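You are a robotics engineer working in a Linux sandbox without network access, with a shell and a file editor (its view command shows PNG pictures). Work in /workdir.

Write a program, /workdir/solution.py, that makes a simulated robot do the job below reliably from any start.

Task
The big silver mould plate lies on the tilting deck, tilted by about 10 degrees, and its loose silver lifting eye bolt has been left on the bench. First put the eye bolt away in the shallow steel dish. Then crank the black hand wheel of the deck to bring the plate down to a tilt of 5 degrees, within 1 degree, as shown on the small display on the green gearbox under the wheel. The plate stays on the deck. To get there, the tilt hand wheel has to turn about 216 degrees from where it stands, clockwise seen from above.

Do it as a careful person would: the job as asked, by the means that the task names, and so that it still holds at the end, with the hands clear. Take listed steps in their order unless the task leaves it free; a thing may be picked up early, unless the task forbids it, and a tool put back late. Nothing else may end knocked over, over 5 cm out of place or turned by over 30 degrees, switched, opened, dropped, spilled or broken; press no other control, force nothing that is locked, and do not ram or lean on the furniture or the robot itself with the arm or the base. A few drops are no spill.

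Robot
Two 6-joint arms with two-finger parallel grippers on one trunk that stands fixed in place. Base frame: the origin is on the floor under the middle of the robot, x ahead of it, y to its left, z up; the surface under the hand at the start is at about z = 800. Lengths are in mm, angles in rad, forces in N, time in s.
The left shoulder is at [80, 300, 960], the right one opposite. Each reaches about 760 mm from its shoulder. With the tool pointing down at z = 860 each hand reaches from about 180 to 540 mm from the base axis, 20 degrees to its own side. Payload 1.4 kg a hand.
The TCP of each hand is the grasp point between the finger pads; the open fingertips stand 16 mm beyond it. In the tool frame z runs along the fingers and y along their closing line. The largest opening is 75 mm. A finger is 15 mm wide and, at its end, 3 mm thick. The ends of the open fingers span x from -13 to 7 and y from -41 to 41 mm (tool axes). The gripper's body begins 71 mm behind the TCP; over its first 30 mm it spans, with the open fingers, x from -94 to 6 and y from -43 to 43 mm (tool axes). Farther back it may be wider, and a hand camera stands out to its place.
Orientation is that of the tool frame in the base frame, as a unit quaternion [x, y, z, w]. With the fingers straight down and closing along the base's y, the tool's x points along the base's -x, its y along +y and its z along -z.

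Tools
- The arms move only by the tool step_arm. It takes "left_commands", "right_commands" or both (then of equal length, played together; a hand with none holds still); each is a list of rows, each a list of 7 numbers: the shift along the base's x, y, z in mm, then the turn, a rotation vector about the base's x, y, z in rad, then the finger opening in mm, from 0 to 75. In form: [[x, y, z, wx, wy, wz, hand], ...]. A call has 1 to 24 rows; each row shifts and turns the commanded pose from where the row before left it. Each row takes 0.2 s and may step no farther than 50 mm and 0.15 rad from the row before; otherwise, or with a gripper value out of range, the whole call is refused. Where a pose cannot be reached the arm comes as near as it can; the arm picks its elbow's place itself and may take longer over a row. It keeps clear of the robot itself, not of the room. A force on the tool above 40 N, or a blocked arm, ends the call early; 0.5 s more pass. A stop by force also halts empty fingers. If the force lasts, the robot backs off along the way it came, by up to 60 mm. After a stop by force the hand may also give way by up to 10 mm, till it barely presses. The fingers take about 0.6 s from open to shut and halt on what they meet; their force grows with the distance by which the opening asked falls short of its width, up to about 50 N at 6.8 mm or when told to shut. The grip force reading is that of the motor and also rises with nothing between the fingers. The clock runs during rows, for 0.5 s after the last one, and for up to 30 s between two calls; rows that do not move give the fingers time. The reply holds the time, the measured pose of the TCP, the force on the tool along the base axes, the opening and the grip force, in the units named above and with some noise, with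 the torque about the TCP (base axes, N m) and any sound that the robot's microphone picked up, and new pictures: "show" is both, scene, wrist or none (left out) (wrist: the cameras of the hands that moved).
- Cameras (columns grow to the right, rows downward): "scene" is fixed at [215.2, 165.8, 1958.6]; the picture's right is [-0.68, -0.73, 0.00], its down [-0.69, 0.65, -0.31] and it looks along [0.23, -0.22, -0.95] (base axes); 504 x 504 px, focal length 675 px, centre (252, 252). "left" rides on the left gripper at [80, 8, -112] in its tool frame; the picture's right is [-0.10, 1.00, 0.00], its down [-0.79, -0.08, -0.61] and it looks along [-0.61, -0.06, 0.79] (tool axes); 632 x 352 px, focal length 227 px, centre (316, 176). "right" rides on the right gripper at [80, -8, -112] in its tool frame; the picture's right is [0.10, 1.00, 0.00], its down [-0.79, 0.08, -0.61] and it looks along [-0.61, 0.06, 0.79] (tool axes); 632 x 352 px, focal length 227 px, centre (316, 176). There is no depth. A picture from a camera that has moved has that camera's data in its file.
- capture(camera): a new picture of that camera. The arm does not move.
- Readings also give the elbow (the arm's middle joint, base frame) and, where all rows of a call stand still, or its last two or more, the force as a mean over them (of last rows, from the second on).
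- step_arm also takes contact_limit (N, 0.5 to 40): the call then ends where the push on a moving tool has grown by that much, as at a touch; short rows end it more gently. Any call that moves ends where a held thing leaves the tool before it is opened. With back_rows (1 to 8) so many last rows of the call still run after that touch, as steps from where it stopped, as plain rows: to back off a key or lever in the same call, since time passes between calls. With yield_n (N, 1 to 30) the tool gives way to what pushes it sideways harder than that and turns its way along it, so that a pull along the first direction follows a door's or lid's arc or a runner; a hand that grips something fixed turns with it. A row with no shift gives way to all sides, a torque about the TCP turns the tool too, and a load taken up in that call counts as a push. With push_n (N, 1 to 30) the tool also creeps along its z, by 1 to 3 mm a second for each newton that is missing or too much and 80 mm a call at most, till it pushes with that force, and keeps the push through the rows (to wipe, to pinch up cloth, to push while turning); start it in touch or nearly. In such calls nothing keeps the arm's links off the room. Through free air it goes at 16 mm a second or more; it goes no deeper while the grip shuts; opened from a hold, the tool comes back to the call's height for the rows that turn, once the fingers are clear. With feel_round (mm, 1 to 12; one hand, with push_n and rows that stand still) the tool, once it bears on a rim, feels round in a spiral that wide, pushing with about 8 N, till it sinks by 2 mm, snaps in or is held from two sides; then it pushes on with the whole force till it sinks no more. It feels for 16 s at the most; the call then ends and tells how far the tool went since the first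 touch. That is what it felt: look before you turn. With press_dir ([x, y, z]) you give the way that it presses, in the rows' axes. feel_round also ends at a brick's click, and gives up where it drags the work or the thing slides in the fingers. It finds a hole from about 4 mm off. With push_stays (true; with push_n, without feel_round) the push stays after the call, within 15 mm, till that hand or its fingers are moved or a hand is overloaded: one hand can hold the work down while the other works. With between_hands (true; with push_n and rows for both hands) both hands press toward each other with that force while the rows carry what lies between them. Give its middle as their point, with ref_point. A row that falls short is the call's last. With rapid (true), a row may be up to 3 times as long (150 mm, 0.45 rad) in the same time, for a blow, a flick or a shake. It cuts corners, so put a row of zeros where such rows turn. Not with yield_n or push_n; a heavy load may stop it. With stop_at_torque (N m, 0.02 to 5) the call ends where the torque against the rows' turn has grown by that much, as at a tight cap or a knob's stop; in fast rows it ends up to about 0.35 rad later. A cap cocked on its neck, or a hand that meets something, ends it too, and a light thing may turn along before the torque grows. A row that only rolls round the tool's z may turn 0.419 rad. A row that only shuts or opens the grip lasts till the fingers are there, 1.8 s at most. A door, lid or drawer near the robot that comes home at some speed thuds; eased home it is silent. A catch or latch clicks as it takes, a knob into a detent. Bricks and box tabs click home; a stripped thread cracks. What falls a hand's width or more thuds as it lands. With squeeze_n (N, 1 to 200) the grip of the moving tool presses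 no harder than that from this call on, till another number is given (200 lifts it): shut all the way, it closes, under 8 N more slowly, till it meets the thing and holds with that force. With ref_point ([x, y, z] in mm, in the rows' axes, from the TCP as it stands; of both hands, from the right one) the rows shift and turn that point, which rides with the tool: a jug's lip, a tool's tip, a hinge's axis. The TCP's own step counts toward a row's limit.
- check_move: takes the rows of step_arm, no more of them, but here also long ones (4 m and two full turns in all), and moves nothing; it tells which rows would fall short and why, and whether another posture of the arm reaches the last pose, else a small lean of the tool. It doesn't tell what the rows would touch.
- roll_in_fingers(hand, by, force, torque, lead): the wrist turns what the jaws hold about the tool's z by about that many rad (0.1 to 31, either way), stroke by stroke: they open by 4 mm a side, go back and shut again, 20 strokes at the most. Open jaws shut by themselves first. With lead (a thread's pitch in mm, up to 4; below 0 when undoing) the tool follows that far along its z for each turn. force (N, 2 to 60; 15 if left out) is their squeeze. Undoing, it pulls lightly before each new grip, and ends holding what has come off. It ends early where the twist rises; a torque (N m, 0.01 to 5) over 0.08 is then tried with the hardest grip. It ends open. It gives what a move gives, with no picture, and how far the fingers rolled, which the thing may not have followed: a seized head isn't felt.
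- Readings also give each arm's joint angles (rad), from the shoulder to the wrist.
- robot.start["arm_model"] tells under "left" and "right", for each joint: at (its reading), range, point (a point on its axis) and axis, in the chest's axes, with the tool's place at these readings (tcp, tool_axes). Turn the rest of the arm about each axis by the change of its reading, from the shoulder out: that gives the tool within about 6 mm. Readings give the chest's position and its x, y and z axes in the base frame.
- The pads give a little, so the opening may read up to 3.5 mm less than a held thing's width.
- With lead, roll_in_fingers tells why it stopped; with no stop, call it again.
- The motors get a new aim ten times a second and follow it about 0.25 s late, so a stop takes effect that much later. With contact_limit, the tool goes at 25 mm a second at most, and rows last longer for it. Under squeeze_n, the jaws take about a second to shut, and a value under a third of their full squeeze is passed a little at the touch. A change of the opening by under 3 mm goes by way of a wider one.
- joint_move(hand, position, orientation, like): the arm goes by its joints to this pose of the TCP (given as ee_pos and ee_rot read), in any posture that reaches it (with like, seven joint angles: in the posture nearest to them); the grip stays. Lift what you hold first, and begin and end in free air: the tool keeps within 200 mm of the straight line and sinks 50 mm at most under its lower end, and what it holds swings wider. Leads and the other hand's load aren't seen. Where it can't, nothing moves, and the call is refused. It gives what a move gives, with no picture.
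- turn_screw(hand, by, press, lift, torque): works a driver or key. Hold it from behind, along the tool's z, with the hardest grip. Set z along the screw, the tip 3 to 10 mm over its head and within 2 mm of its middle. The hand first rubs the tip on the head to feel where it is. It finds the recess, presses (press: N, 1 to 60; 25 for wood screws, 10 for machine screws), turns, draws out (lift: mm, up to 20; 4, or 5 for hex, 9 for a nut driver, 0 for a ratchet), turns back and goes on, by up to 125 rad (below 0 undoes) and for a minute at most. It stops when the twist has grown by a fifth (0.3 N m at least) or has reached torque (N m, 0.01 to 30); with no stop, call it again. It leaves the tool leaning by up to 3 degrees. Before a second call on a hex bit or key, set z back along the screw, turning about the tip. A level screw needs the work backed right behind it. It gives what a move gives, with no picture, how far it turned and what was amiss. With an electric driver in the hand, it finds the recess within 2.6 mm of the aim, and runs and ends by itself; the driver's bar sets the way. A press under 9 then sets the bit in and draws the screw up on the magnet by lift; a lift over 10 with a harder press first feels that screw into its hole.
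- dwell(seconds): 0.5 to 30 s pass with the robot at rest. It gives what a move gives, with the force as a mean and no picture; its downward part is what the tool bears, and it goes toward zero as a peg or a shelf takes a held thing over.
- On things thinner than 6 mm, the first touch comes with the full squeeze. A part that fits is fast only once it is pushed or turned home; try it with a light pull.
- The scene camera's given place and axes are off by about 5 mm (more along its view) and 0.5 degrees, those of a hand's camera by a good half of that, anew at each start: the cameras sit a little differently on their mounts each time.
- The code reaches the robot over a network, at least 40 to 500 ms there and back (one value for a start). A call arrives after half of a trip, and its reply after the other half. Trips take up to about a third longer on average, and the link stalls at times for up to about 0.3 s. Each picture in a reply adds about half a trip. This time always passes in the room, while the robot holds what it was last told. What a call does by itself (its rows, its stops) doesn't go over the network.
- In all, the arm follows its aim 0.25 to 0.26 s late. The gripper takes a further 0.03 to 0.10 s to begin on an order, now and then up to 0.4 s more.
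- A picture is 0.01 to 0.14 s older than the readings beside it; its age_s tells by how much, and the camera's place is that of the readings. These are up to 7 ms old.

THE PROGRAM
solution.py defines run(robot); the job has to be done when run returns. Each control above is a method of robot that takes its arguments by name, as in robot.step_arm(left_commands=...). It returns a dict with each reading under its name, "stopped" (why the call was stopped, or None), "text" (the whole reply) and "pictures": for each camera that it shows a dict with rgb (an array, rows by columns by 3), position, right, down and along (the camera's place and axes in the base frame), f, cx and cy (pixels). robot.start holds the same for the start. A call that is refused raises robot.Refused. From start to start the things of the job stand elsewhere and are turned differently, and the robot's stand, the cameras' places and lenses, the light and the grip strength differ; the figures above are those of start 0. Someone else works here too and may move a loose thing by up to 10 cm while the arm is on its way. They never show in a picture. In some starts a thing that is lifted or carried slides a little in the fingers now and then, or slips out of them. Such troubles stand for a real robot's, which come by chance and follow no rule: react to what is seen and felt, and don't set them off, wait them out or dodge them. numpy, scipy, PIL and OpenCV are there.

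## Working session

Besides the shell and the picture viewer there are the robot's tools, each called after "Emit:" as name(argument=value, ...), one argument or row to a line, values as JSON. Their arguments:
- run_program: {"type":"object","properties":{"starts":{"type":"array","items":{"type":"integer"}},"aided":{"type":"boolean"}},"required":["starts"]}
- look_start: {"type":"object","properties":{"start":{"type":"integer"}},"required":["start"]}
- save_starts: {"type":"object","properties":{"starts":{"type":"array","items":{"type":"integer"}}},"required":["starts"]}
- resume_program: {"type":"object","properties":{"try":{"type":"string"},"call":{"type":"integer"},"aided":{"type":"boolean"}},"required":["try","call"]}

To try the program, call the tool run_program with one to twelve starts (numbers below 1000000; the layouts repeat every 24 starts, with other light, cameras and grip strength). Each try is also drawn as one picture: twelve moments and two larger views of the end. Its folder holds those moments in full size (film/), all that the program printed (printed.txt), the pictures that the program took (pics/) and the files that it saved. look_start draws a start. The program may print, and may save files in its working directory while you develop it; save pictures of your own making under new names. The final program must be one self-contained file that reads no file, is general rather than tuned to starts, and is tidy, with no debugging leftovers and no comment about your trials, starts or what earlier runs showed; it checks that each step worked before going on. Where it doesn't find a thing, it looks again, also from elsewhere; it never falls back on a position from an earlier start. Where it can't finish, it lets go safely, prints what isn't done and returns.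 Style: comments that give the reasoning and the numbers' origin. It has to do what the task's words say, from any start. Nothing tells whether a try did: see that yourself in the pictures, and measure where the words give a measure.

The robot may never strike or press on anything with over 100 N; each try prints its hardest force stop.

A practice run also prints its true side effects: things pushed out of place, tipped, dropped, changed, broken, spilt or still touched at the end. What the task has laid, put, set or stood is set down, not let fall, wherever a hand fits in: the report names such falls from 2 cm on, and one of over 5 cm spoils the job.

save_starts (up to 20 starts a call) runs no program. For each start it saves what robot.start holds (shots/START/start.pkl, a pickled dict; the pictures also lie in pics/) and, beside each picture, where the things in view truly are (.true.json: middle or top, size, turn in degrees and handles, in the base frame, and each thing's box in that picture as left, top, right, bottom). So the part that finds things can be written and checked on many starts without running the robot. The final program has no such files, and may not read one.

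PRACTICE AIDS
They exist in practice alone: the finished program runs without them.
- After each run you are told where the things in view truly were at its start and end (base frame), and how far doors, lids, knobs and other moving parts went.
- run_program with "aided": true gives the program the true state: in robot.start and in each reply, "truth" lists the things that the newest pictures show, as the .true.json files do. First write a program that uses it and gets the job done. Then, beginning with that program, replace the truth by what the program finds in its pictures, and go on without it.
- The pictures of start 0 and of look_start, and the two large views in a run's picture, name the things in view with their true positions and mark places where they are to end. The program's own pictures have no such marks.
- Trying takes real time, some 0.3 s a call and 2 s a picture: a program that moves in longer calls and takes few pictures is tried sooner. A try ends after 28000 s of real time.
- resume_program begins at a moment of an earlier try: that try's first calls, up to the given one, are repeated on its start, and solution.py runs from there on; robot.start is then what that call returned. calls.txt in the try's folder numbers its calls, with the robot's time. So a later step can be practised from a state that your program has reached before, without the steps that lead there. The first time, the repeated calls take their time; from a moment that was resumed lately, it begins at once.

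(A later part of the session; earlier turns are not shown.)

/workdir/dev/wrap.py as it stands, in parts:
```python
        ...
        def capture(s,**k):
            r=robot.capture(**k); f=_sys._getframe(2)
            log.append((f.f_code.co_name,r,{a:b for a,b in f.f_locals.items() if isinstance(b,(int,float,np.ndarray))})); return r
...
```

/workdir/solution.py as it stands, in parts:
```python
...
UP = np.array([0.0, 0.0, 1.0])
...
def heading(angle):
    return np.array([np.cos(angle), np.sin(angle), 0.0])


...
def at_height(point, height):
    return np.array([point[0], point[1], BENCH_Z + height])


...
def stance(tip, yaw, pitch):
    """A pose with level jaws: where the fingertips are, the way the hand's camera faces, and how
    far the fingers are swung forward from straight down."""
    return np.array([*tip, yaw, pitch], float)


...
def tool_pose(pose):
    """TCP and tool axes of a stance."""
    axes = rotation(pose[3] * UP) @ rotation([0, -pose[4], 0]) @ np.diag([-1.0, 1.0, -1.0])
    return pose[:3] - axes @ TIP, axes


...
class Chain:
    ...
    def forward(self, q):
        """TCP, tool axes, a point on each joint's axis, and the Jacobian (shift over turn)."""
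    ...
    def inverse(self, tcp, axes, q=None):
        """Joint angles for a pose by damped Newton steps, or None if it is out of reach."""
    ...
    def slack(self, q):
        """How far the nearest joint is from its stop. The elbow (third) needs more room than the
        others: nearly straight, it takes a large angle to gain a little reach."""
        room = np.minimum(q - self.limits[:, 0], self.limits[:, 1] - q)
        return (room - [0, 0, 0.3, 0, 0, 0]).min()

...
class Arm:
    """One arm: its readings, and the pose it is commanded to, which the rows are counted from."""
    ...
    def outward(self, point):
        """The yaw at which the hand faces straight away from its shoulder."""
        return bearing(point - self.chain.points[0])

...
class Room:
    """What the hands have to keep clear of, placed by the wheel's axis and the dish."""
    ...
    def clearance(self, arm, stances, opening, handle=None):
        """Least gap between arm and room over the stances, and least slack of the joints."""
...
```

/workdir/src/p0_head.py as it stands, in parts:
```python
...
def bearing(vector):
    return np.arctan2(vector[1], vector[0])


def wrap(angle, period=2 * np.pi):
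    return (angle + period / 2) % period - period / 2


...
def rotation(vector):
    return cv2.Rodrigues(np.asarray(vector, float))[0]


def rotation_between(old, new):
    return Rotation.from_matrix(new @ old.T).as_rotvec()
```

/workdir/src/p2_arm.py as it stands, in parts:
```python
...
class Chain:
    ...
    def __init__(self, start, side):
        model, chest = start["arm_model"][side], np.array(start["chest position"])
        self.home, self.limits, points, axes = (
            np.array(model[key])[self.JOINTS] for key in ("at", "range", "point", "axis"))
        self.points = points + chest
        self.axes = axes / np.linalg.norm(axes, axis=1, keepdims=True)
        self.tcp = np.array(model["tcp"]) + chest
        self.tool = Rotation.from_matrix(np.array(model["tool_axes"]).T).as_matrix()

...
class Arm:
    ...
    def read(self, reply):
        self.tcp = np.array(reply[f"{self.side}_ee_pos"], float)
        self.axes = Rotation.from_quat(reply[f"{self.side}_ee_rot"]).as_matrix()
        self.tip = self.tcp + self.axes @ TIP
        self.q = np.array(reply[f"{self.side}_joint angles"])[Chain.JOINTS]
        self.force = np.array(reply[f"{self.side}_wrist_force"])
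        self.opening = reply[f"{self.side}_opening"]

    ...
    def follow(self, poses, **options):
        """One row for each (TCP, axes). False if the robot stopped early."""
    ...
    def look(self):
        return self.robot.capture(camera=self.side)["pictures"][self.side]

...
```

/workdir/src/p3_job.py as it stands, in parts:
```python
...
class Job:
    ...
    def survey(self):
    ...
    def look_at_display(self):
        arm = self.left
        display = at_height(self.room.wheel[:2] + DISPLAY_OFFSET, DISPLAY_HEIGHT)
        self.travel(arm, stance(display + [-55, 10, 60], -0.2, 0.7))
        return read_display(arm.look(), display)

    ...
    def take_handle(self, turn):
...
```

```bash
cd /workdir && cat dev/build.sh dev/wrap.py dev/e4.py; head -c 5000 runs/009_start22/printed.txt
```

```text
cd /workdir; cat src/p0_head.py src/p1_vision.py src/p2_arm.py src/p3_job.py "$@" > solution.py

# ---- practice only: keep every reply that has a picture
import pickle as _pk, sys as _sys
np.set_printoptions(precision=1,suppress=True,linewidth=170)
_run=run
def run(robot):
    log=[('start',robot.start,{})]
    class W:
        def __getattr__(s,k): return getattr(robot,k)
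        def step_arm(s,**k):
            s.last=robot.step_arm(**k); return s.last
        def capture(s,**k):
            r=robot.capture(**k); f=_sys._getframe(2)
            log.append((f.f_code.co_name,r,{a:b for a,b in f.f_locals.items() if isinstance(b,(int,float,np.ndarray))})); return r
    try: _run(W())
    finally: _pk.dump(log,open('log.pkl','wb'))

np.set_printoptions(precision=1,suppress=True,linewidth=170)
def now(r): return [t for t in r['truth'] if t['name']=='tilt hand wheel'][0]['now']
def run(robot):
    job=Job(robot); job.survey(); arm=job.left
    job.look_at_display()
    top=job.take_handle(np.radians(-216))
    K=np.array([80,80,80,20,10,10])*1000.
    axes=arm.axes; inside=axes.T@(top-22*UP-arm.tcp)*[1,0,1]
    a0=bearing(job.handle-job.room.wheel); centre=arm.tcp+axes@inside-60*heading(a0)
    angle=a0; way=-1; push=16
    for k in range(16):
        if angle<a0-np.radians(222): break
        poses,q=[],arm.q; qs=[]
        for aim in angle+way*np.linspace(0,.4,5)[1:]:
            q=arm.chain.inverse(centre+60*heading(aim)-axes@inside,axes,q)
            if q is None: print('no ik'); return
            lever=arm.chain.forward(q)[3][:3].T@heading(aim+way*np.pi/2)
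            pose=arm.chain.forward(q+push*lever/K)[:2]
            last=poses[-1] if poses else arm.aim
            m=int(max(np.linalg.norm(pose[0]-last[0])/15,np.linalg.norm(rotation_between(last[1],pose[1]))/.07))+1
            poses+=[(last[0]+(pose[0]-last[0])*j/m,rotation(rotation_between(last[1],pose[1])*j/m)@last[1]) for j in range(1,m+1)]
        t0=arm.tcp.copy(); aim0=arm.aim
        ok=arm.follow(poses)
        if not ok: print('   rows',len(poses),'lead by row',np.array([np.linalg.norm(p[0]-arm.tcp) for p in poses]),'steps',np.array([np.linalg.norm(p[0]-aim0[0]) for p in poses]),'moved',np.linalg.norm(arm.tcp-t0).round(1))
        p=arm.tcp+arm.axes@inside-centre; angle=aim+wrap(bearing(p)-aim); lag=way*(aim-angle)*60
        r=robot.capture(camera='scene')
        t=heading(angle+way*np.pi/2)
        print(f'ang {np.degrees(angle):.0f} true {now(r)-540:.0f} n {len(poses)} push {push:.1f} lag {lag:.1f} r {np.hypot(*p[:2]):.0f} Ft {-arm.force@t:.1f} Fr {arm.force@heading(angle):.1f} lead {np.linalg.norm(arm.aim[0]-arm.tcp):.0f} rot {np.degrees(np.linalg.norm(rotation_between(arm.axes,arm.aim[1]))):.0f} open',arm.opening)
        if ok: push=np.clip(push+.6*lag/(lever**2/K).sum(),0,26)
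travel left via 0 gap 46 enough 25
crank plan [ 682.7  -50.3 1059.    -0.4    1.3] 34.91356412664921 (np.float64(7.300848599773149), np.float64(0.23432796045889176))
travel left via 1 gap 38 enough 25
handle [ 664.5  -40.5 1087. ] [ 653.3  -50.2 1115.4] 0.95849186
handle [ 653.3  -50.2 1115.4] [ 647.5  -51.8 1110.1] 0.9569818
handle [ 647.5  -51.8 1110.1] [ 651.3  -51.4 1110.8] 0.9209124
grip 20.8
ang -98 true -91 n 8 push 16.0 lag 10.4 r 61 Ft 24.8 Fr 6.1 lead 41 rot 8 open 20.8
ang -112 true -105 n 8 push 21.2 lag 9.0 r 60 Ft 19.5 Fr 0.8 lead 35 rot 9 open 20.7
ang -132 true -121 n 7 push 26.0 lag 3.8 r 55 Ft 20.0 Fr -0.6 lead 66 rot 15 open 21.4
ang -152 true -135 n 7 push 26.0 lag 3.3 r 54 Ft 25.8 Fr -0.7 lead 120 rot 23 open 21.4
left arm: stopped in row 7 (left hand): the arm was blocked (hand on something outside); the commanded pose is now the measured one
   rows 7 lead by row [128.6 137.7 146.9 155.4 164.  172.  179.9] steps [ 9.1 18.4 27.8 36.6 45.4 53.5 61.6] moved 11.2
ang -159 true -147 n 7 push 26.0 lag 16.7 r 63 Ft -4.0 Fr 4.4 lead 0 rot 0 open 21.5
left arm: stopped in row 16 (left hand): the arm was blocked (hand on something outside); the commanded pose is now the measured one
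   rows 16 lead by row [ 12.1  25.7  39.4  53.2  66.9  80.6  94.3 108.  121.7 135.4 149.1 157.5 166.  173.7 181.5 195.6] steps [ 13.7  27.4  41.1  54.9  68.6  82.3  96.  109.7 123.4 137.1 150.8 159.3 167.7 175.5 183.3 197.4] moved 2.3
ang -161 true -149 n 16 push 26.0 lag 21.9 r 63 Ft -6.8 Fr 6.6 lead 0 rot 0 open 21.7
left arm: stopped in row 16 (left hand): the arm was blocked (hand on something outside); the commanded pose is now the measured one
   rows 16 lead by row [  9.5  21.1  34.6  48.5  62.5  76.5  90.5 104.6 118.6 132.7 146.8 154.9 163.1 170.6 178.1 191.6] steps [ 14.1  28.2  42.3  56.4  70.5  84.6  98.7 112.8 127.  141.1 155.2 163.3 171.6 179.1 186.6 200.2] moved 11.6
ang -170 true -159 n 16 push 26.0 lag 14.1 r 66 Ft -5.3 Fr 9.5 lead 0 rot 0 open 21.2
left arm: stopped in row 15 (left hand): the arm was blocked (hand on something outside); the commanded pose is now the measured one
   rows 15 lead by row [ 10.2  24.4  38.7  53.1  67.5  81.9  96.3 110.7 125.1 139.5 153.9 168.3 182.4 194.9 205.8] steps [ 14.4  28.8  43.2  57.6  72.1  86.5 100.9 115.3 129.7 144.1 158.5 172.9 187.  199.5 210.5] moved 5.5
ang -175 true -164 n 15 push 26.0 lag 19.2 r 67 Ft -3.9 Fr 7.6 lead 0 rot 0 open 21.1
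left arm: stopped in row 15 (left hand): the arm was blocked (hand on something outside); the commanded pose is now the measured one
   rows 15 lead by row [ 12.9  27.9  42.8  57.8  72.8  87.8 102.7 117.7 132.7 147.7 162.6 177.6 190.4 201.7 211.3] steps [ 15.   30.   44.9  59.9  74.9  89.9 104.8 119.8 134.8 149.8 164.8 179.7 192.6 203.8 213.4] moved 2.4
ang -177 true -166 n 15 push 26.0 lag 21.9 r 67 Ft -4.9 Fr 8.2 lead 0 rot 0 open 21.1
left arm: stopped in row 16 (left hand): the arm was blocked (hand on something outside); the commanded pose is now the measured one
   rows 16 lead by row [ 12.7  26.6  40.6  54.7  68.7  82.7  96.7 110.7 124.7 138.7 152.7 166.8 180.8 193.  203.7 212.7] steps [ 14.   28.   42.   56.1  70.1  84.1  98.1 112.1 126.1 140.2 154.2 168.2 182.2 194.5 205.2 214.2] moved 1.9
ang -178 true -168 n 16 push 26.0 lag 22.4 r 68 Ft -3.2 Fr 5.2 lead 0 rot 0 open 21.1
left arm: stopped in row 16 (left hand): the arm was blocked (hand on something outside); the commanded pose is now the measured one
   rows 16 lead by row [ 12.6  26.7  40.9  55.   69.2  83.4  97.6 111.7 125.9 140.1 154.2 168.4 182.6 194.4 204.7 213.2] steps [ 14.2  28.3  42.5  56.7  70.9  85.   99.2 113.4 127.5 141.7 155.9 170.  184.2 196.1 206.3 214.9] moved 1.9
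ang -179 true -169 n 16 push 26.0 lag 22.5 r 68 Ft -1.5 Fr 5.2 lead 0 rot 0 open 21.3
left arm: stopped in row 16 (left hand): the arm was blocked (hand on something outside); the commanded pose is now the measured one
   rows 16 lead by row [ 12.2  26.5  40.7  55.   69.3  83.6  97.8 112.1 126.4 140.7 155.  169.2 183.5 195.  204.8 212.9] steps [ 14.3  28.6  42.8  57.1  71.4  85.7 100.  114.2 128.5 142.8 157.1 171.3 185.6 197.1 206.9 215.1] moved 2.5
ang -181 true -171 n 16 push 26.0 lag 21.9 r 69 Ft -2.9 Fr 5.3 lead 0 rot 0 open 21.6
left arm: stopped in row 16 (left hand): the arm was blocked (hand on something outside); the commanded pose is now the measured one
   rows 16 lead by row [ 12.2  26.6  41.   55.4  69.9  84.3  98.8 113.2 127.6 142.1 156.5 170.9 185.4 196.3 205.5 213.1] steps [ 14.4  28.9  43.3  57.8  72.2  86.6 101.1 115.5 129.9 144.4 158.8 173.3 187.7 198.6 207.8 215.4] moved 2.5
ang -184 true -174 n 16 push 26.0 lag 21.9 r 70 Ft -1.6 Fr 6.0 lead 0 rot 0 open 21.7
left arm: stopped in row 16 (left hand): the arm was blocked (hand on something outside); the commanded pose is now the measured one
   rows 16 lead by row [ 11.8  26.4  41.   55.5  70.1  84.7  99.2 113.8 128.4 143.  157.5 172.1 186.7 197.  205.7 212.6] steps [ 14.6  29.1  43.7  58.3  72.9  87.4 102.  116.6 
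```

```bash
cd /workdir && sh dev/build.sh && cat > dev/k1.py <<'EOF'
import pickle,sys; sys.path.insert(0,'/workdir')
from solution import *
np.set_printoptions(precision=2,suppress=True,linewidth=170)
st=pickle.load(open('shots/22/start.pkl','rb'))
class R: start=st
arms={s:Arm(R,s) for s in('left','right')}
print(arms['left'].chain.limits.T); print(arms['left'].chain.points, arms['left'].chain.tcp)
K=np.array([80,80,80,20,10,10])*1000.
for wheel in [(645,15),(645,115),(545,15)]:
  room=Room(at_height(wheel,0))
  for s,arm in arms.items():
    print(wheel,s)
    for th in range(-84,-310,-24):
        a=np.radians(th); top=at_height(room.wheel+60*heading(a),287); t=heading(a-np.pi/2)
        res=[]
        for sw in range(-70,71,10):
          for p in (55,65,73):
            yaw=arm.outward(top)+np.radians(sw)
            pose=stance(top+20*heading(yaw)-28*UP,yaw,np.radians(p))
            gap,sl=room.clearance(arm,[pose],22)
            if gap<10 or sl<0.1: continue
            q=arm.chain.inverse(*tool_pose(pose)); lev=arm.chain.forward(q)[3][:3].T@t
            dq=26*lev/K
            if arm.chain.slack(q+dq)<0.02: continue
            res.append(((lev**2/K).sum(),sw,p,np.degrees(yaw),gap,sl,dq))
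        if not res: print('  ',th,'none'); continue
        b=min(res,key=lambda r:r[0]); z=[r for r in res if r[1]==0]
        print(f'   {th} c {b[0]:.1f} sw {b[1]} p {b[2]} yaw {b[3]:.0f} gap {b[4]:.0f} sl {b[5]:.2f}',b[6],' straight c',np.round(min(r[0] for r in z),1) if z else None)
EOF
python3 dev/k1.py
```

```text
[[-2.58 -1.54  0.03 -1.54  0.03 -2.06]
 [ 3.02  2.06  3.05  1.54  3.11  2.06]]
[[  59.9  300.   919.1]
 [  79.9  300.1  960. ]
 [ 198.8  300.6 1195.7]
 [ 441.1  301.7 1125.5]
 [ 481.3  301.9 1051.9]
 [ 442.1  301.4 1016.2]] [399.2 300.4 884.9]
(645, 15) left
   -84 c 2.9 sw 20 p 73 yaw -10 gap 26 sl 0.20 [ 0.13 -0.02  0.01  0.11 -0.15  0.03]  straight c None
   -108 c 1.1 sw 20 p 73 yaw -11 gap 36 sl 0.54 [ 0.05 -0.03  0.03  0.14  0.02 -0.01]  straight c 1.3
   -132 c 1.1 sw -20 p 73 yaw -51 gap 33 sl 0.77 [-0.04 -0.03  0.03  0.14 -0.04  0.02]  straight c 1.2
   -156 c 2.1 sw -40 p 73 yaw -70 gap 26 sl 0.64 [-0.12 -0.02  0.02  0.11  0.05  0.01]  straight c 3.3
   -180 c 4.1 sw -50 p 73 yaw -78 gap 14 sl 0.50 [-0.17 -0.01  0.01  0.05  0.19 -0.02]  straight c 6.0
   -204 c 6.0 sw -50 p 73 yaw -76 gap 13 sl 0.53 [-0.19  0.01 -0.01 -0.03  0.32 -0.07]  straight c 7.4
   -228 c 4.4 sw 50 p 73 yaw 26 gap 36 sl 0.52 [-0.18  0.01 -0.01 -0.04  0.21 -0.03]  straight c 6.4
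   -252 c 2.3 sw 50 p 73 yaw 28 gap 32 sl 0.33 [-0.13  0.02 -0.01 -0.11  0.04  0.02]  straight c 3.7
   -276 c 1.1 sw 20 p 73 yaw -1 gap 27 sl 0.81 [-0.05  0.03 -0.03 -0.14 -0.01  0.01]  straight c 1.4
   -300 c 1.1 sw 0 p 73 yaw -21 gap 17 sl 0.71 [ 0.03  0.03 -0.03 -0.14 -0.07  0.02]  straight c 1.1
(645, 15) right
   -84 c 1.2 sw -20 p 73 yaw 3 gap 36 sl 0.71 [ 0.06 -0.03  0.03  0.14 -0.01 -0.01]  straight c 1.6
   -108 c 2.7 sw -40 p 73 yaw -16 gap 36 sl 0.55 [ 0.14 -0.02  0.02  0.1  -0.1   0.  ]  straight c 4.1
   -132 c 4.8 sw -50 p 73 yaw -24 gap 36 sl 0.36 [ 0.18 -0.01  0.    0.03 -0.23  0.04]  straight c 6.7
   -156 c 6.1 sw 50 p 73 yaw 79 gap 35 sl 0.41 [ 0.2  -0.    0.    0.02 -0.31  0.07]  straight c 7.5
   -180 c 4.0 sw 50 p 73 yaw 81 gap 36 sl 0.30 [ 0.17  0.01 -0.01 -0.06 -0.17  0.02]  straight c 5.9
   -204 c 2.0 sw 40 p 73 yaw 73 gap 36 sl 0.48 [ 0.11  0.02 -0.02 -0.12 -0.03 -0.01]  straight c 3.1
   -228 c 1.0 sw 10 p 73 yaw 43 gap 36 sl 0.72 [ 0.03  0.03 -0.03 -0.14 -0.01 -0.  ]  straight c 1.1
   -252 c 1.1 sw -20 p 73 yaw 13 gap 36 sl 0.33 [-0.06  0.03 -0.02 -0.14 -0.    0.01]  straight c 1.4
   -276 none
   -300 none
(645, 115) left
   -84 c 1.7 sw 40 p 73 yaw 18 gap 36 sl 0.34 [ 0.1  -0.03  0.02  0.12  0.01 -0.02]  straight c 2.6
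   -108 c 1.0 sw 10 p 73 yaw -13 gap 36 sl 0.99 [ 0.02 -0.03  0.04  0.15  0.02 -0.01]  straight c 1.0
   -132 c 1.3 sw -30 p 73 yaw -53 gap 31 sl 0.90 [-0.06 -0.03  0.04  0.14 -0.03  0.02]  straight c 1.7
   -156 c 2.4 sw -50 p 73 yaw -72 gap 23 sl 0.52 [-0.13 -0.02  0.02  0.09  0.08  0.01]  straight c 4.0
   -180 c 4.2 sw -60 p 73 yaw -79 gap 11 sl 0.37 [-0.17 -0.    0.    0.02  0.22 -0.02]  straight c 6.2
   -204 c 5.0 sw 60 p 73 yaw 43 gap 36 sl 0.37 [-0.18 -0.    0.    0.02  0.27 -0.04]  straight c 6.8
   -228 c 3.2 sw 60 p 73 yaw 46 gap 36 sl 0.37 [-0.15  0.01 -0.01 -0.06  0.15  0.01]  straight c 5.2
   -252 c 1.7 sw 40 p 73 yaw 27 gap 33 sl 0.70 [-0.1   0.02 -0.03 -0.12  0.01  0.02]  straight c 2.6
   -276 c 1.0 sw 10 p 73 yaw -2 gap 27 sl 1.07 [-0.02  0.03 -0.04 -0.14 -0.01  0.01]  straight c 1.1
   -300 c 1.4 sw -10 p 73 yaw -22 gap 15 sl 0.91 [ 0.06  0.03 -0.04 -0.14 -0.07  0.02]  straight c 1.6
(645, 115) right
   -84 c 1.9 sw -10 p 73 yaw 21 gap 36 sl 0.28 [ 0.1  -0.03  0.01  0.13 -0.13  0.03]  straight c 2.3
   -108 c 4.2 sw -30 p 73 yaw 2 gap 36 sl 0.18 [ 0.17 -0.02  0.01  0.08 -0.19  0.04]  straight c 5.5
   -132 c 7.0 sw -30 p 73 yaw 4 gap 34 sl 0.38 [ 0.21 -0.    0.    0.02 -0.34  0.08]  straight c 8.0
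   -156 c 7.1 sw 30 p 73 yaw 66 gap 34 sl 0.39 [ 0.21  0.   -0.   -0.01 -0.35  0.08]  straight c 8.1
   -180 c 4.3 sw 30 p 73 yaw 68 gap 36 sl 0.21 [ 0.17  0.02 -0.01 -0.08 -0.2   0.04]  straight c 5.6
   -204 c 2.1 sw 10 p 73 yaw 50 gap 36 sl 0.30 [ 0.1   0.03 -0.02 -0.13 -0.14  0.03]  straight c 2.4
   -228 none
   -252 none
   -276 none
   -300 none
(545, 15) left
   -84 c 2.4 sw 50 p 73 yaw 15 gap 36 sl 0.47 [ 0.13 -0.02  0.02  0.1  -0.05 -0.02]  straight c 4.0
   -108 c 1.3 sw 30 p 73 yaw -6 gap 36 sl 0.89 [ 0.06 -0.03  0.04  0.14  0.03 -0.02]  straight c 1.6
   -132 c 1.1 sw -10 p 73 yaw -47 gap 36 sl 1.08 [-0.02 -0.03  0.05  0.14 -0.02  0.01]  straight c 1.1
   -156 c 1.5 sw -40 p 73 yaw -76 gap 14 sl 0.68 [-0.09 -0.02  0.03  0.12  0.01  0.02]  straight c 2.5
   -180 c 3.0 sw -40 p 73 yaw -74 gap 23 sl 0.67 [-0.14 -0.01  0.02  0.06  0.19 -0.03]  straight c 4.7
   -204 c 4.9 sw 60 p 73 yaw 29 gap 35 sl 0.35 [-0.16 -0.01  0.02  0.08  0.31 -0.07]  straight c 6.1
   -228 c 3.6 sw 60 p 73 yaw 32 gap 36 sl 0.35 [-0.16  0.   -0.   -0.01  0.23 -0.02]  straight c 5.6
   -252 c 2.1 sw 50 p 73 yaw 24 gap 36 sl 0.50 [-0.12  0.02 -0.02 -0.09  0.08  0.01]  straight c 3.6
   -276 c 1.2 sw 30 p 73 yaw 5 gap 26 sl 0.88 [-0.06  0.03 -0.04 -0.14 -0.03  0.02]  straight c 1.6
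   -300 c 1.1 sw 0 p 73 yaw -24 gap 13 sl 1.12 [ 0.02  0.03 -0.05 -0.15 -0.04  0.01]  straight c 1.1
(545, 15) right
   -84 c 1.3 sw -30 p 73 yaw -3 gap 34 sl 0.88 [ 0.07 -0.03  0.04  0.13  0.01 -0.02]  straight c 1.8
   -108 c 2.3 sw -50 p 73 yaw -21 gap 36 sl 0.50 [ 0.13 -0.02  0.02  0.08 -0.1  -0.01]  straight c 4.0
   -132 c 4.0 sw -60 p 73 yaw -29 gap 36 sl 0.35 [ 0.16 -0.    0.    0.   -0.24  0.03]  straight c 6.0
   -156 c 4.3 sw 60 p 73 yaw 94 gap 36 sl 0.35 [ 0.17 -0.    0.    0.02 -0.26  0.04]  straight c 6.2
   -180 c 2.7 sw 60 p 73 yaw 97 gap 36 sl 0.36 [ 0.14  0.01 -0.01 -0.07 -0.14 -0.01]  straight c 4.6
   -204 c 1.5 sw 40 p 73 yaw 78 gap 30 sl 0.69 [ 0.08  0.03 -0.03 -0.12  0.01 -0.02]  straight c 2.3
   -228 c 1.0 sw 0 p 73 yaw 39 gap 36 sl 1.15 [ 0.01  0.03 -0.05 -0.15 -0.02  0.01]  straight c 1.0
   -252 c 1.3 sw -30 p 73 yaw 9 gap 36 sl 0.90 [-0.07  0.03 -0.04 -0.13 -0.02  0.02]  straight c 1.8
   -276 c 2.6 sw -50 p 73 yaw -13 gap 29 sl 0.19 [-0.14  0.02 -0.01 -0.1   0.07  0.01]  straight c 4.4
   -300 c 5.1 sw -40 p 73 yaw -5 gap 16 sl 0.44 [-0.19  0.01 -0.01 -0.04  0.25 -0.05]  straight c None
```

```bash
cd /workdir && cat > dev/e5.py <<'EOF'

np.set_printoptions(precision=1,suppress=True,linewidth=170)
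def now(r): return [t for t in r['truth'] if t['name']=='tilt hand wheel'][0]['now']
def run(robot):
    job=Job(robot); job.survey(); arm=job.left
    job.look_at_display()
    top=job.take_handle(np.radians(-216))
    K=np.array([80,80,80,20,10,10])*1000.
    axes=arm.axes; inside=axes.T@(top-22*UP-arm.tcp)*[1,0,1]
    a0=bearing(job.handle-job.room.wheel); centre=arm.tcp+axes@inside-60*heading(a0)
    angle=a0; way=-1; push=18
    def loaded(aim,f):
        q=arm.chain.inverse(centre+60*heading(aim)-axes@inside,axes,arm.q)
        lever=arm.chain.forward(q)[3][:3].T@heading(aim+way*np.pi/2)
        return q+f*lever/K,(lever**2/K).sum()
    for k in range(12):
        left=angle-(a0-np.radians(216))
        if left<0.06: break
        st=min(left,.6); aim=angle+way*st
        c=loaded(angle+way*st/2,push)[1]
        n=int(np.clip(c*push/28,2,7))
        nodes=[(angle,push*j/n) for j in range(1,n+1)]+[(angle+way*st*j/8,push) for j in range(1,9)]+[(aim,push)]*2+[(aim,push*(1-j/n)) for j in range(1,n+1)]
        poses=[arm.chain.forward(loaded(*x)[0])[:2] for x in nodes]
        ok=arm.follow(poses)
        p=arm.tcp+arm.axes@inside-centre; angle=aim+wrap(bearing(p)-aim); lag=way*(aim-angle)*60
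        r=robot.capture(camera='scene')
        t=heading(angle+way*np.pi/2)
        print(f'ang {np.degrees(angle):.0f} true {now(r)-540:.0f} n {len(poses)} c {c:.1f} push {push:.1f} lag {lag:.1f} r {np.hypot(*p[:2]):.0f} z {p[2]:.0f} Ft {-arm.force@t:.1f} Fr {arm.force@heading(angle):.1f} open',arm.opening)
        push=np.clip(push+.7*lag/max(c,2),0,33)
    arm.look()
EOF
sh dev/build.sh dev/e5.py
```

```text
(no output)
```

Emit:
run_program(
  starts=[22,6],
  aided=true,
)

```text
start 22: the program crashed; ended at 29 s after 19 calls; force stops 0; side effects: tilt crank is still touched; picture: runs/010_start22/film.png
truly, at the start (base frame, mm): eye bolt middle [340.0, -45.0, 804.0], turned -140.0 degrees; steel parts dish middle [548.0, -304.0, 821.0], turned 81.0 degrees; tilt hand wheel middle [646.0, 5.0, 1021.0], turned to 455.7 degrees (shut 0.0, open 2160.0)
truly, at the end (base frame, mm): eye bolt middle [340.0, -45.0, 804.0], turned -140.0 degrees; steel parts dish middle [548.0, -304.0, 821.0], turned 81.0 degrees; tilt hand wheel middle [639.0, 7.0, 1021.0], turned to 412.0 degrees (shut 0.0, open 2160.0)
truly, parts that move: tilt hand wheel turns from 0 (shut) to 2160 (open) degrees: 455.7 at the start, 412 to 455.7 on the way, 412 at the end
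travel left via 0 gap 46 enough 25
crank plan [ 682.7  -50.3 1059.    -0.4    1.3] 34.91356412664921 (np.float64(7.300848599773149), np.float64(0.23432796045889176))
travel left via 1 gap 38 enough 25
handle [ 664.5  -40.5 1087. ] [ 653.3  -50.2 1114.7] 0.9615386
handle [ 653.3  -50.2 1114.7] [ 647.2  -52.4 1109.5] 0.95775986
handle [ 647.2  -52.4 1109.5] [ 650.7  -52.6 1117.9] 0.9179681
grip 20.9
ang -109 true -102 n 14 c 1.6 push 18.0 lag 10.7 r 59 z 0 Ft 9.9 Fr 0.1 open 20.6
ang -136 true -128 n 14 c 1.1 push 21.7 lag 8.1 r 61 z -1 Ft -2.1 Fr -1.2 open 21.6
Traceback (most recent call last):
  File "solution.py", line 764, in run
    ok=arm.follow(poses)
  File "solution.py", line 347, in follow
    reply = self.robot.step_arm(**{f"{self.side}_commands": rows}, **options)
Refused: row 13 steps farther than a row can; nothing moved

start 6: the program crashed; ended at 31 s after 20 calls; force stops 0; side effects: tilt crank is still touched; picture: runs/010_start6/film.png
truly, at the start (base frame, mm): eye bolt middle [282.0, -63.0, 804.0], turned -4.0 degrees; steel parts dish middle [425.0, -65.0, 821.0], turned 95.0 degrees; tilt hand wheel middle [596.0, 55.0, 1021.0], turned to 455.7 degrees (shut 0.0, open 2160.0)
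truly, at the end (base frame, mm): eye bolt middle [282.0, -63.0, 804.0], turned -4.0 degrees; steel parts dish middle [425.0, -65.0, 821.0], turned 95.0 degrees; tilt hand wheel middle [590.0, 56.0, 1021.0], turned to 417.8 degrees (shut 0.0, open 2160.0)
truly, parts that move: tilt hand wheel turns from 0 (shut) to 2160 (open) degrees: 455.7 at the start, 417.8 to 455.7 on the way, 417.8 at the end
travel left via 0 gap 46 enough 25
crank plan [ 624.3   -1.1 1059.    -0.4    1.1] 17.047474891447294 (np.float64(9.08698912234902), np.float64(0.7158922073774554))
travel left via 1 gap 38 enough 25
handle [ 606.    6. 1087.] [ 593.8    7.3 1112.8] 0.96960145
handle [ 593.8    7.3 1112.8] [ 593.5    6.7 1108.6] 0.97077775
handle [ 593.5    6.7 1108.6] [ 593.2    6.1 1105.8] 0.9677404
grip 21.9
ang -105 true -101 n 14 c 1.8 push 18.0 lag 14.2 r 63 z 1 Ft 9.9 Fr 0.4 open 21.2
ang -128 true -122 n 14 c 1.4 push 23.0 lag 12.2 r 62 z 0 Ft 1.5 Fr -1.5 open 21.7
Traceback (most recent call last):
  File "solution.py", line 764, in run
    ok=arm.follow(poses)
  File "solution.py", line 347, in follow
    reply = self.robot.step_arm(**{f"{self.side}_commands": rows}, **options)
Refused: row 13 steps farther than a row can; nothing moved
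```

```bash
cd /workdir && python3 - <<'EOF'
s=open('dev/e5.py').read()
s=s.replace("""        ok=arm.follow(poses)
""","""        fine=[]
        for pose in poses:
            last=fine[-1] if fine else arm.aim
            m=int(max(np.linalg.norm(pose[0]-last[0])/48,np.linalg.norm(rotation_between(last[1],pose[1]))/.145))+1
            fine+=[(last[0]+(pose[0]-last[0])*j/m,rotation(rotation_between(last[1],pose[1])*j/m)@last[1]) for j in range(1,m+1)]
        poses=fine
        ok=arm.follow(poses)
""").replace("n=int(np.clip(c*push/28,2,7))","n=int(np.clip(max(loaded(x,push)[1] for x in (angle,aim))*push/30+1,2,7))")
open('dev/e5.py','w').write(s)
EOF
sh dev/build.sh dev/e5.py
```

```text
(no output)
```

Emit:
run_program(
  starts=[22,6],
  aided=true,
)

```text
start 22: the program ran to its end; ended at 67 s after 42 calls; force stops 0; side effects: tilt crank is still touched; picture: runs/011_start22/film.png
truly, at the start (base frame, mm): eye bolt middle [340.0, -45.0, 804.0], turned -140.0 degrees; steel parts dish middle [548.0, -304.0, 821.0], turned 81.0 degrees; tilt hand wheel middle [646.0, 5.0, 1021.0], turned to 455.7 degrees (shut 0.0, open 2160.0)
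truly, at the end (base frame, mm): eye bolt middle [340.0, -45.0, 804.0], turned -140.0 degrees; steel parts dish middle [548.0, -304.0, 821.0], turned 81.0 degrees; tilt hand wheel middle [635.0, 13.0, 1021.0], turned to 370.3 degrees (shut 0.0, open 2160.0)
truly, parts that move: tilt hand wheel turns from 0 (shut) to 2160 (open) degrees: 455.7 at the start, 370.3 to 455.7 on the way, 370.3 at the end
p.float64(7.300848599773149), np.float64(0.23432796045889176))
travel left via 1 gap 38 enough 25
handle [ 664.5  -40.5 1087. ] [ 653.3  -50.2 1114.7] 0.96243554
handle [ 653.3  -50.2 1114.7] [ 651.4  -53.9 1111.2] 0.9557513
handle [ 651.4  -53.9 1111.2] [ 670.5  -60.5 1103.6] 0.85253614
grip 20.4
ang -111 true -102 n 16 c 1.6 push 18.0 lag 8.8 r 59 z -1 Ft 5.0 Fr -1.1 open 20.4
ang -137 true -126 n 14 c 1.1 push 21.1 lag 8.5 r 60 z -3 Ft 0.0 Fr -1.1 open 20.7
ang -157 true -144 n 20 c 3.3 push 24.1 lag 15.0 r 65 z -3 Ft 2.3 Fr 0.5 open 21.8
left arm: stopped in row 14 (left hand): the arm was blocked (hand on something outside); the commanded pose is now the measured one
ang -163 true -150 n 24 c 5.7 push 27.2 lag 30.1 r 66 z -4 Ft -6.3 Fr 7.6 open 21.9
left arm: stopped in row 12 (left hand): the arm was blocked (hand on something outside); the commanded pose is now the measured one
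ang -171 true -160 n 25 c 6.2 push 30.9 lag 27.6 r 67 z -7 Ft -5.4 Fr 7.2 open 21.3
left arm: stopped in row 9 (left hand): the arm was blocked (hand on something outside); the commanded pose is now the measured one
ang -173 true -162 n 24 c 6.9 push 33.0 lag 33.8 r 68 z -6 Ft -4.4 Fr 7.4 open 21.3
left arm: stopped in row 10 (left hand): the arm was blocked (hand on something outside); the commanded pose is now the measured one
ang -175 true -164 n 25 c 7.0 push 33.0 lag 34.3 r 69 z -6 Ft -3.1 Fr 7.7 open 20.6
left arm: stopped in row 10 (left hand): the arm was blocked (hand on something outside); the commanded pose is now the measured one
ang -175 true -165 n 25 c 7.1 push 33.0 lag 35.1 r 69 z -7 Ft -3.5 Fr 8.0 open 21.0
left arm: stopped in row 10 (left hand): the arm was blocked (hand on something outside); the commanded pose is now the measured one
ang -176 true -166 n 25 c 7.1 push 33.0 lag 35.0 r 69 z -7 Ft -5.3 Fr 7.9 open 21.1
left arm: stopped in row 10 (left hand): the arm was blocked (hand on something outside); the commanded pose is now the measured one
ang -177 true -168 n 25 c 7.2 push 33.0 lag 35.2 r 69 z -7 Ft -4.7 Fr 7.7 open 21.3
left arm: stopped in row 10 (left hand): the arm was blocked (hand on something outside); the commanded pose is now the measured one
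ang -178 true -168 n 25 c 7.2 push 33.0 lag 35.2 r 69 z -7 Ft -4.3 Fr 7.4 open 21.4
left arm: stopped in row 10 (left hand): the arm was blocked (hand on something outside); the commanded pose is now the measured one
ang -179 true -170 n 25 c 7.3 push 33.0 lag 35.2 r 69 z -7 Ft -3.9 Fr 7.9 open 21.0

start 6: the program ran to its end; ended at 64 s after 39 calls; force stops 0; side effects: tilt crank is still touched; picture: runs/011_start6/film.png
truly, at the start (base frame, mm): eye bolt middle [282.0, -63.0, 804.0], turned -4.0 degrees; steel parts dish middle [425.0, -65.0, 821.0], turned 95.0 degrees; tilt hand wheel middle [596.0, 55.0, 1021.0], turned to 455.7 degrees (shut 0.0, open 2160.0)
truly, at the end (base frame, mm): eye bolt middle [282.0, -63.0, 804.0], turned -4.0 degrees; steel parts dish middle [425.0, -65.0, 821.0], turned 95.0 degrees; tilt hand wheel middle [586.0, 69.0, 1021.0], turned to 339.4 degrees (shut 0.0, open 2160.0)
truly, parts that move: tilt hand wheel turns from 0 (shut) to 2160 (open) degrees: 455.7 at the start, 339.4 to 455.7 on the way, 339.4 at the end
7294 (np.float64(9.08698912234902), np.float64(0.7158922073774554))
travel left via 1 gap 38 enough 25
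handle [ 606.    6. 1087.] [ 593.8    7.4 1112.8] 0.9701472
handle [ 593.8    7.4 1112.8] [ 593.5    6.7 1108.6] 0.972237
handle [ 593.5    6.7 1108.6] [ 593.2    6.1 1105.8] 0.95970243
grip 21.7
ang -105 true -101 n 14 c 1.8 push 18.0 lag 14.1 r 62 z 1 Ft -0.9 Fr -2.8 open 21.2
ang -128 true -121 n 14 c 1.4 push 22.9 lag 12.5 r 63 z 0 Ft 3.4 Fr -0.8 open 21.8
ang -148 true -140 n 18 c 2.6 push 27.3 lag 14.5 r 64 z 0 Ft 12.2 Fr -3.8 open 21.8
left arm: stopped in row 15 (left hand): the arm was blocked (hand on something outside); the commanded pose is now the measured one
ang -174 true -165 n 22 c 4.4 push 31.3 lag 9.4 r 69 z -1 Ft -1.6 Fr 1.4 open 21.1
left arm: stopped in row 11 (left hand): the arm was blocked (hand on something outside); the commanded pose is now the measured one
ang -175 true -167 n 25 c 6.1 push 32.8 lag 34.2 r 69 z -1 Ft -1.1 Fr 4.2 open 21.1
left arm: stopped in row 10 (left hand): the arm was blocked (hand on something outside); the commanded pose is now the measured one
ang -176 true -168 n 25 c 6.2 push 33.0 lag 35.3 r 69 z -0 Ft -1.8 Fr 1.3 open 21.2
left arm: stopped in row 10 (left hand): the arm was blocked (hand on something outside); the commanded pose is now the measured one
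ang -177 true -169 n 25 c 6.2 push 33.0 lag 34.6 r 69 z -1 Ft -2.7 Fr 2.8 open 21.2
left arm: stopped in row 10 (left hand): the arm was blocked (hand on something outside); the commanded pose is now the measured one
ang -178 true -170 n 25 c 6.2 push 33.0 lag 35.0 r 70 z -0 Ft -1.7 Fr 2.1 open 21.2
left arm: stopped in row 10 (left hand): the arm was blocked (hand on something outside); the commanded pose is now the measured one
ang -179 true -171 n 25 c 6.2 push 33.0 lag 35.0 r 70 z -0 Ft -1.6 Fr 3.9 open 21.2
left arm: stopped in row 10 (left hand): the arm was blocked (hand on something outside); the commanded pose is now the measured one
ang -181 true -174 n 25 c 6.3 push 33.0 lag 34.0 r 71 z -0 Ft -0.8 Fr 1.1 open 21.3
left arm: stopped in row 10 (left hand): the arm was blocked (hand on something outside); the commanded pose is now the measured one
ang -190 true -184 n 25 c 6.3 push 33.0 lag 27.2 r 74 z 0 Ft -2.2 Fr 5.6 open 21.2
left arm: stopped in row 9 (left hand): the arm was blocked (hand on something outside); the commanded pose is now the measured one
ang -203 true -201 n 24 c 6.3 push 33.0 lag 22.0 r 77 z 0 Ft -1.1 Fr -0.3 open 20.5
```

View /workdir/runs/011_start22/film.png

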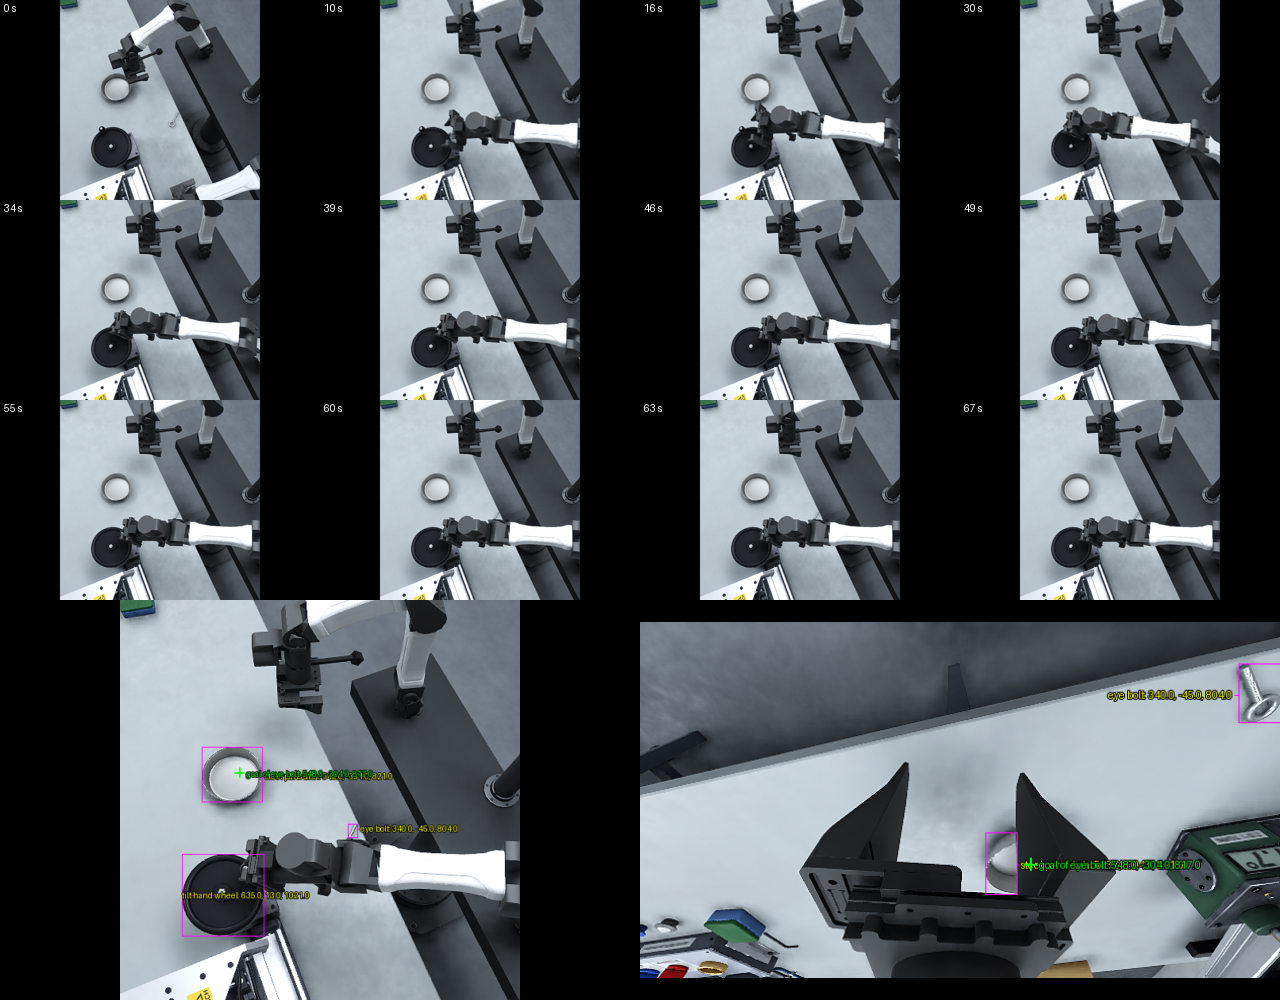

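```bash
cd /workdir && cat runs/011_start22/calls.txt | cut -c1-150 | sed -n 10,30p; ls runs/011_start22/pics runs/011_start22/film
```

```text
10 16.6 s step_arm
11 16.8 s capture
12 19.7 s step_arm
13 20.6 s step_arm
14 21.5 s step_arm
15 22.3 s step_arm
16 22.5 s capture
17 25.8 s step_arm
18 29.8 s step_arm
19 29.9 s capture
20 33.5 s step_arm
21 33.7 s capture
22 38.7 s step_arm
23 38.8 s capture
24 42.4 s step_arm
25 42.5 s capture
26 45.7 s step_arm
27 45.9 s capture
28 48.5 s step_arm
29 48.6 s capture
30 51.4 s step_arm
runs/011_start22/film:
00_0s.png
01_10s.png
02_16s.png
03_30s.png
04_34s.png
05_39s.png
06_46s.png
07_49s.png
08_55s.png
09_60s.png
10_63s.png
11_67s.png

runs/011_start22/pics:
000_left.json
000_left.png
000_right.json
000_right.png
000_scene.json
000_scene.png
003_scene.json
003_scene.png
005_left.json
005_left.png
008_left.json
008_left.png
013_left.json
013_left.png
019_left.json
019_left.png
023_scene.json
023_scene.png
025_scene.json
025_scene.png
027_scene.json
027_scene.png
029_scene.json
029_scene.png
031_scene.json
031_scene.png
033_scene.json
033_scene.png
035_scene.json
035_scene.png
037_scene.json
037_scene.png
039_scene.json
039_scene.png
041_scene.json
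041_scene.png
043_scene.json
043_scene.png
045_scene.json
045_scene.png
046_left.json
046_left.png
```

```bash
cd /workdir && python3 - <<'EOF'
import pickle,numpy as np
st=pickle.load(open('shots/22/start.pkl','rb'))
m={k:st[k] for k in ('arm_model','chest position')}
def conv(o):
    if isinstance(o,dict): return {k:conv(v) for k,v in o.items()}
    return np.array(o).tolist() if not isinstance(o,str) else o
open('dev/model22.py','w').write('\nMODEL='+repr(conv(m))+'\n')
EOF
cat > dev/e6.py <<'EOF'

np.set_printoptions(precision=2,suppress=True,linewidth=170)
def now(r): return [t for t in r['truth'] if t['name']=='tilt hand wheel'][0]['now']
def run(robot):
    class W:
        start={**robot.start,**MODEL}
        def __getattr__(s,k): return getattr(robot,k)
        def step_arm(s,**k):
            s.last=robot.step_arm(**k); return s.last
    w=W(); w.start={**robot.dwell(seconds=.5),**MODEL}
    arm=Arm(w,'left'); arm.grip=0
    K=np.array([80,80,80,20,10,10])*1000.
    q0=arm.q.copy(); a=np.radians(now(robot.capture(camera='scene'))-540)
    lever=arm.chain.forward(q0)[3][:3].T@heading(a-np.pi/2-.15)
    print('lever',lever,'angle',np.degrees(a))
    for f in range(4,50,4):
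        qc=q0+f*lever/K
        ok=arm.follow([arm.chain.forward(qc-2*lever/K)[:2],arm.chain.forward(qc)[:2]])
        print(f,'tau',(qc-arm.q)*K/1000,'dq',arm.q-q0,'F',arm.force,'T',w.last['left_ft_torque'],'true',round(now(robot.capture(camera='scene'))-540,1))
        if not ok: print(w.last['text']); break
EOF
sh dev/build.sh dev/model22.py dev/e6.py
```

```text
(no output)
```

Emit:
resume_program(
  try="011_start22",
  call=22,
  aided=true,
)

```text
start 22: the program ran to its end; ended at 50 s after 16 calls; force stops 0; side effects: tilt crank is still touched; picture: runs/012_start22/film.png
truly, at the start (base frame, mm): eye bolt middle [340.0, -45.0, 804.0], turned -140.0 degrees; steel parts dish middle [548.0, -304.0, 821.0], turned 81.0 degrees; tilt hand wheel middle [646.0, 5.0, 1021.0], turned to 455.7 degrees (shut 0.0, open 2160.0)
truly, at the end (base frame, mm): eye bolt middle [340.0, -45.0, 804.0], turned -140.0 degrees; steel parts dish middle [548.0, -304.0, 821.0], turned 81.0 degrees; tilt hand wheel middle [637.0, 9.0, 1021.0], turned to 394.4 degrees (shut 0.0, open 2160.0)
truly, parts that move: tilt hand wheel turns from 0 (shut) to 2160 (open) degrees: 455.7 at the start, 394.4 to 455.7 on the way, 394.4 at the end
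lever [-331.07  -89.86  105.39   93.93   93.94  -25.84] angle -144.60000000000002
4 tau [-1.   -0.36  0.58  0.28  0.38 -0.08] dq [-0.    0.   -0.    0.01  0.   -0.  ] F [ 3.2 -6.4  0. ] T [-0.01, -0.13, -0.08] true -144.6
8 tau [-2.25 -0.72  1.    0.61  0.75 -0.17] dq [-0.01  0.   -0.    0.01  0.   -0.  ] F [  8.4 -10.2  -0.6] T [0.02, -0.01, -0.35] true -144.7
12 tau [-3.41 -1.08  1.42  0.95  1.13 -0.27] dq [-0.01  0.   -0.    0.01  0.   -0.  ] F [  5.5 -11.    0.2] T [-0.11, -0.12, -0.37] true -144.8
16 tau [-4.58 -1.36  1.85  1.3   1.5  -0.36] dq [-0.01 -0.   -0.    0.01  0.   -0.01] F [  7.7 -14.7   0.7] T [-0.17, -0.12, -0.38] true -144.8
20 tau [-5.74 -1.72  2.27  1.56  1.88 -0.47] dq [-0.01 -0.   -0.    0.02  0.   -0.01] F [  5.9 -15.2  -0.3] T [-0.02, -0.01, -0.61] true -145.1
24 tau [-6.83 -2.08  2.69  1.91  2.25 -0.55] dq [-0.01 -0.   -0.    0.02  0.   -0.01] F [  6.6 -18.3  -0.5] T [-0.18, -0.15, -0.36] true -145.1
left arm: stopped in row 2 (left hand): the arm was blocked (hand on something outside); the commanded pose is now the measured one
28 tau [-8.15 -2.68  3.43  2.43  3.11 -0.7 ] dq [-0.01  0.   -0.01  0.01 -0.05 -0.  ] F [-3.7  2.2 -0.1] T [-0.27, -0.06, -0.34] true -145.6
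clock: 49.9
left_ee_pos: [593.2, -19.7, 1064.2]
left_ee_rot: [0.19, 0.78, -0.165, 0.573]
left_wrist_force: [-3.7, 2.2, -0.1]
left_ft_torque: [-0.27, -0.06, -0.34]
left_opening: 21.5
left_grip_force: 57.6
left_joint angles: [0.543, 0.527, 0.0, 1.333, 0.003, 1.593, 0.047]
left_elbow: [189.5, 222.1, 1189.5]
right_ee_pos: [288.8, -370.0, 944.8]
right_ee_rot: [0.148, 0.989, -0.003, 0.0]
right_wrist_force: [0.2, -0.6, 0.4]
right_ft_torque: [0.0, -0.04, -0.01]
right_opening: 75.0
right_grip_force: 0.0
right_joint angles: [-0.295, 0.051, 0.0, 1.915, 1.175, 1.576, 0.002]
right_elbow: [91.7, -311.5, 1222.2]
left joints allow a turn about the tool's z of: [2.094, -1.92]
chest position: [-0.1, 0.2, 960.0]
chest axes: [[1.0, 0.0003, 0.0001], [-0.0003, 1.0, -0.0001], [-0.0001, 0.0001, 1.0]]
stops so far: 1
stopped in row 2 (left hand): the arm was blocked (hand on something outside); the commanded pose is now the measured one
```

```bash
cd /workdir && sed -i 's/arm.grip=0$/arm.set_grip(30)/; s/range(4,50,4)/range(6,40,3)/; s/qc-2\*lever/qc-1.5*lever/; s/if not ok: print(w.last\[.text.\]); break/if not ok: break/' dev/e6.py && sh dev/build.sh dev/model22.py dev/e6.py
```

```text
(no output)
```

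Emit:
resume_program(
  try="011_start22",
  call=26,
  aided=true,
)

```text
start 22: the program ran to its end; ended at 58 s after 15 calls; force stops 0; side effects: tilt crank is still touched; picture: runs/013_start22/film.png
truly, at the start (base frame, mm): eye bolt middle [340.0, -45.0, 804.0], turned -140.0 degrees; steel parts dish middle [548.0, -304.0, 821.0], turned 81.0 degrees; tilt hand wheel middle [646.0, 5.0, 1021.0], turned to 455.7 degrees (shut 0.0, open 2160.0)
truly, at the end (base frame, mm): eye bolt middle [340.0, -45.0, 804.0], turned -140.0 degrees; steel parts dish middle [548.0, -304.0, 821.0], turned 81.0 degrees; tilt hand wheel middle [635.0, 12.0, 1021.0], turned to 375.4 degrees (shut 0.0, open 2160.0)
truly, parts that move: tilt hand wheel turns from 0 (shut) to 2160 (open) degrees: 455.7 at the start, 375.4 to 455.7 on the way, 375.4 at the end
lever [-457.    -68.92   87.3    87.61  131.4   -36.05] angle -160.0
6 tau [-2.9  -0.41  0.84  0.39  0.51 -0.2 ] dq [ 0.    0.   -0.    0.01  0.03 -0.  ] F [-8.1 -2.5 -3. ] T [-0.11, -0.11, -0.01] true -160.1
9 tau [-4.11 -0.7   1.27  0.59  0.86 -0.3 ] dq [ 0.    0.   -0.01  0.01  0.03 -0.  ] F [-8.1 -3.2 -1.8] T [-0.15, -0.05, -0.13] true -160.2
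12 tau [-5.4  -0.83  1.53  0.77  1.23 -0.39] dq [-0.    0.   -0.01  0.01  0.04 -0.  ] F [-5.  -8.3  0.8] T [-0.12, -0.01, -0.03] true -160.4
15 tau [-6.78 -1.03  1.87  0.93  1.53 -0.5 ] dq [-0.    0.   -0.01  0.02  0.04 -0.  ] F [-6.3 -9.   0.6] T [-0.2, -0.02, -0.14] true -161.0
18 tau [-7.99 -1.24  2.69  0.86  1.86 -0.6 ] dq [-0.    0.   -0.01  0.04  0.05 -0.01] F [ -1.3 -14.1   4.2] T [-0.3, 0.08, -0.3] true -162.7
left arm: stopped in row 2 (left hand): the arm was blocked (hand on something outside); the commanded pose is now the measured one
21 tau [-9.04 -1.45  3.51  1.    2.76 -0.86] dq [-0.01  0.   -0.02  0.04  0.    0.01] F [-2.  -0.8  0.6] T [-0.02, -0.04, -0.01] true -164.6
```

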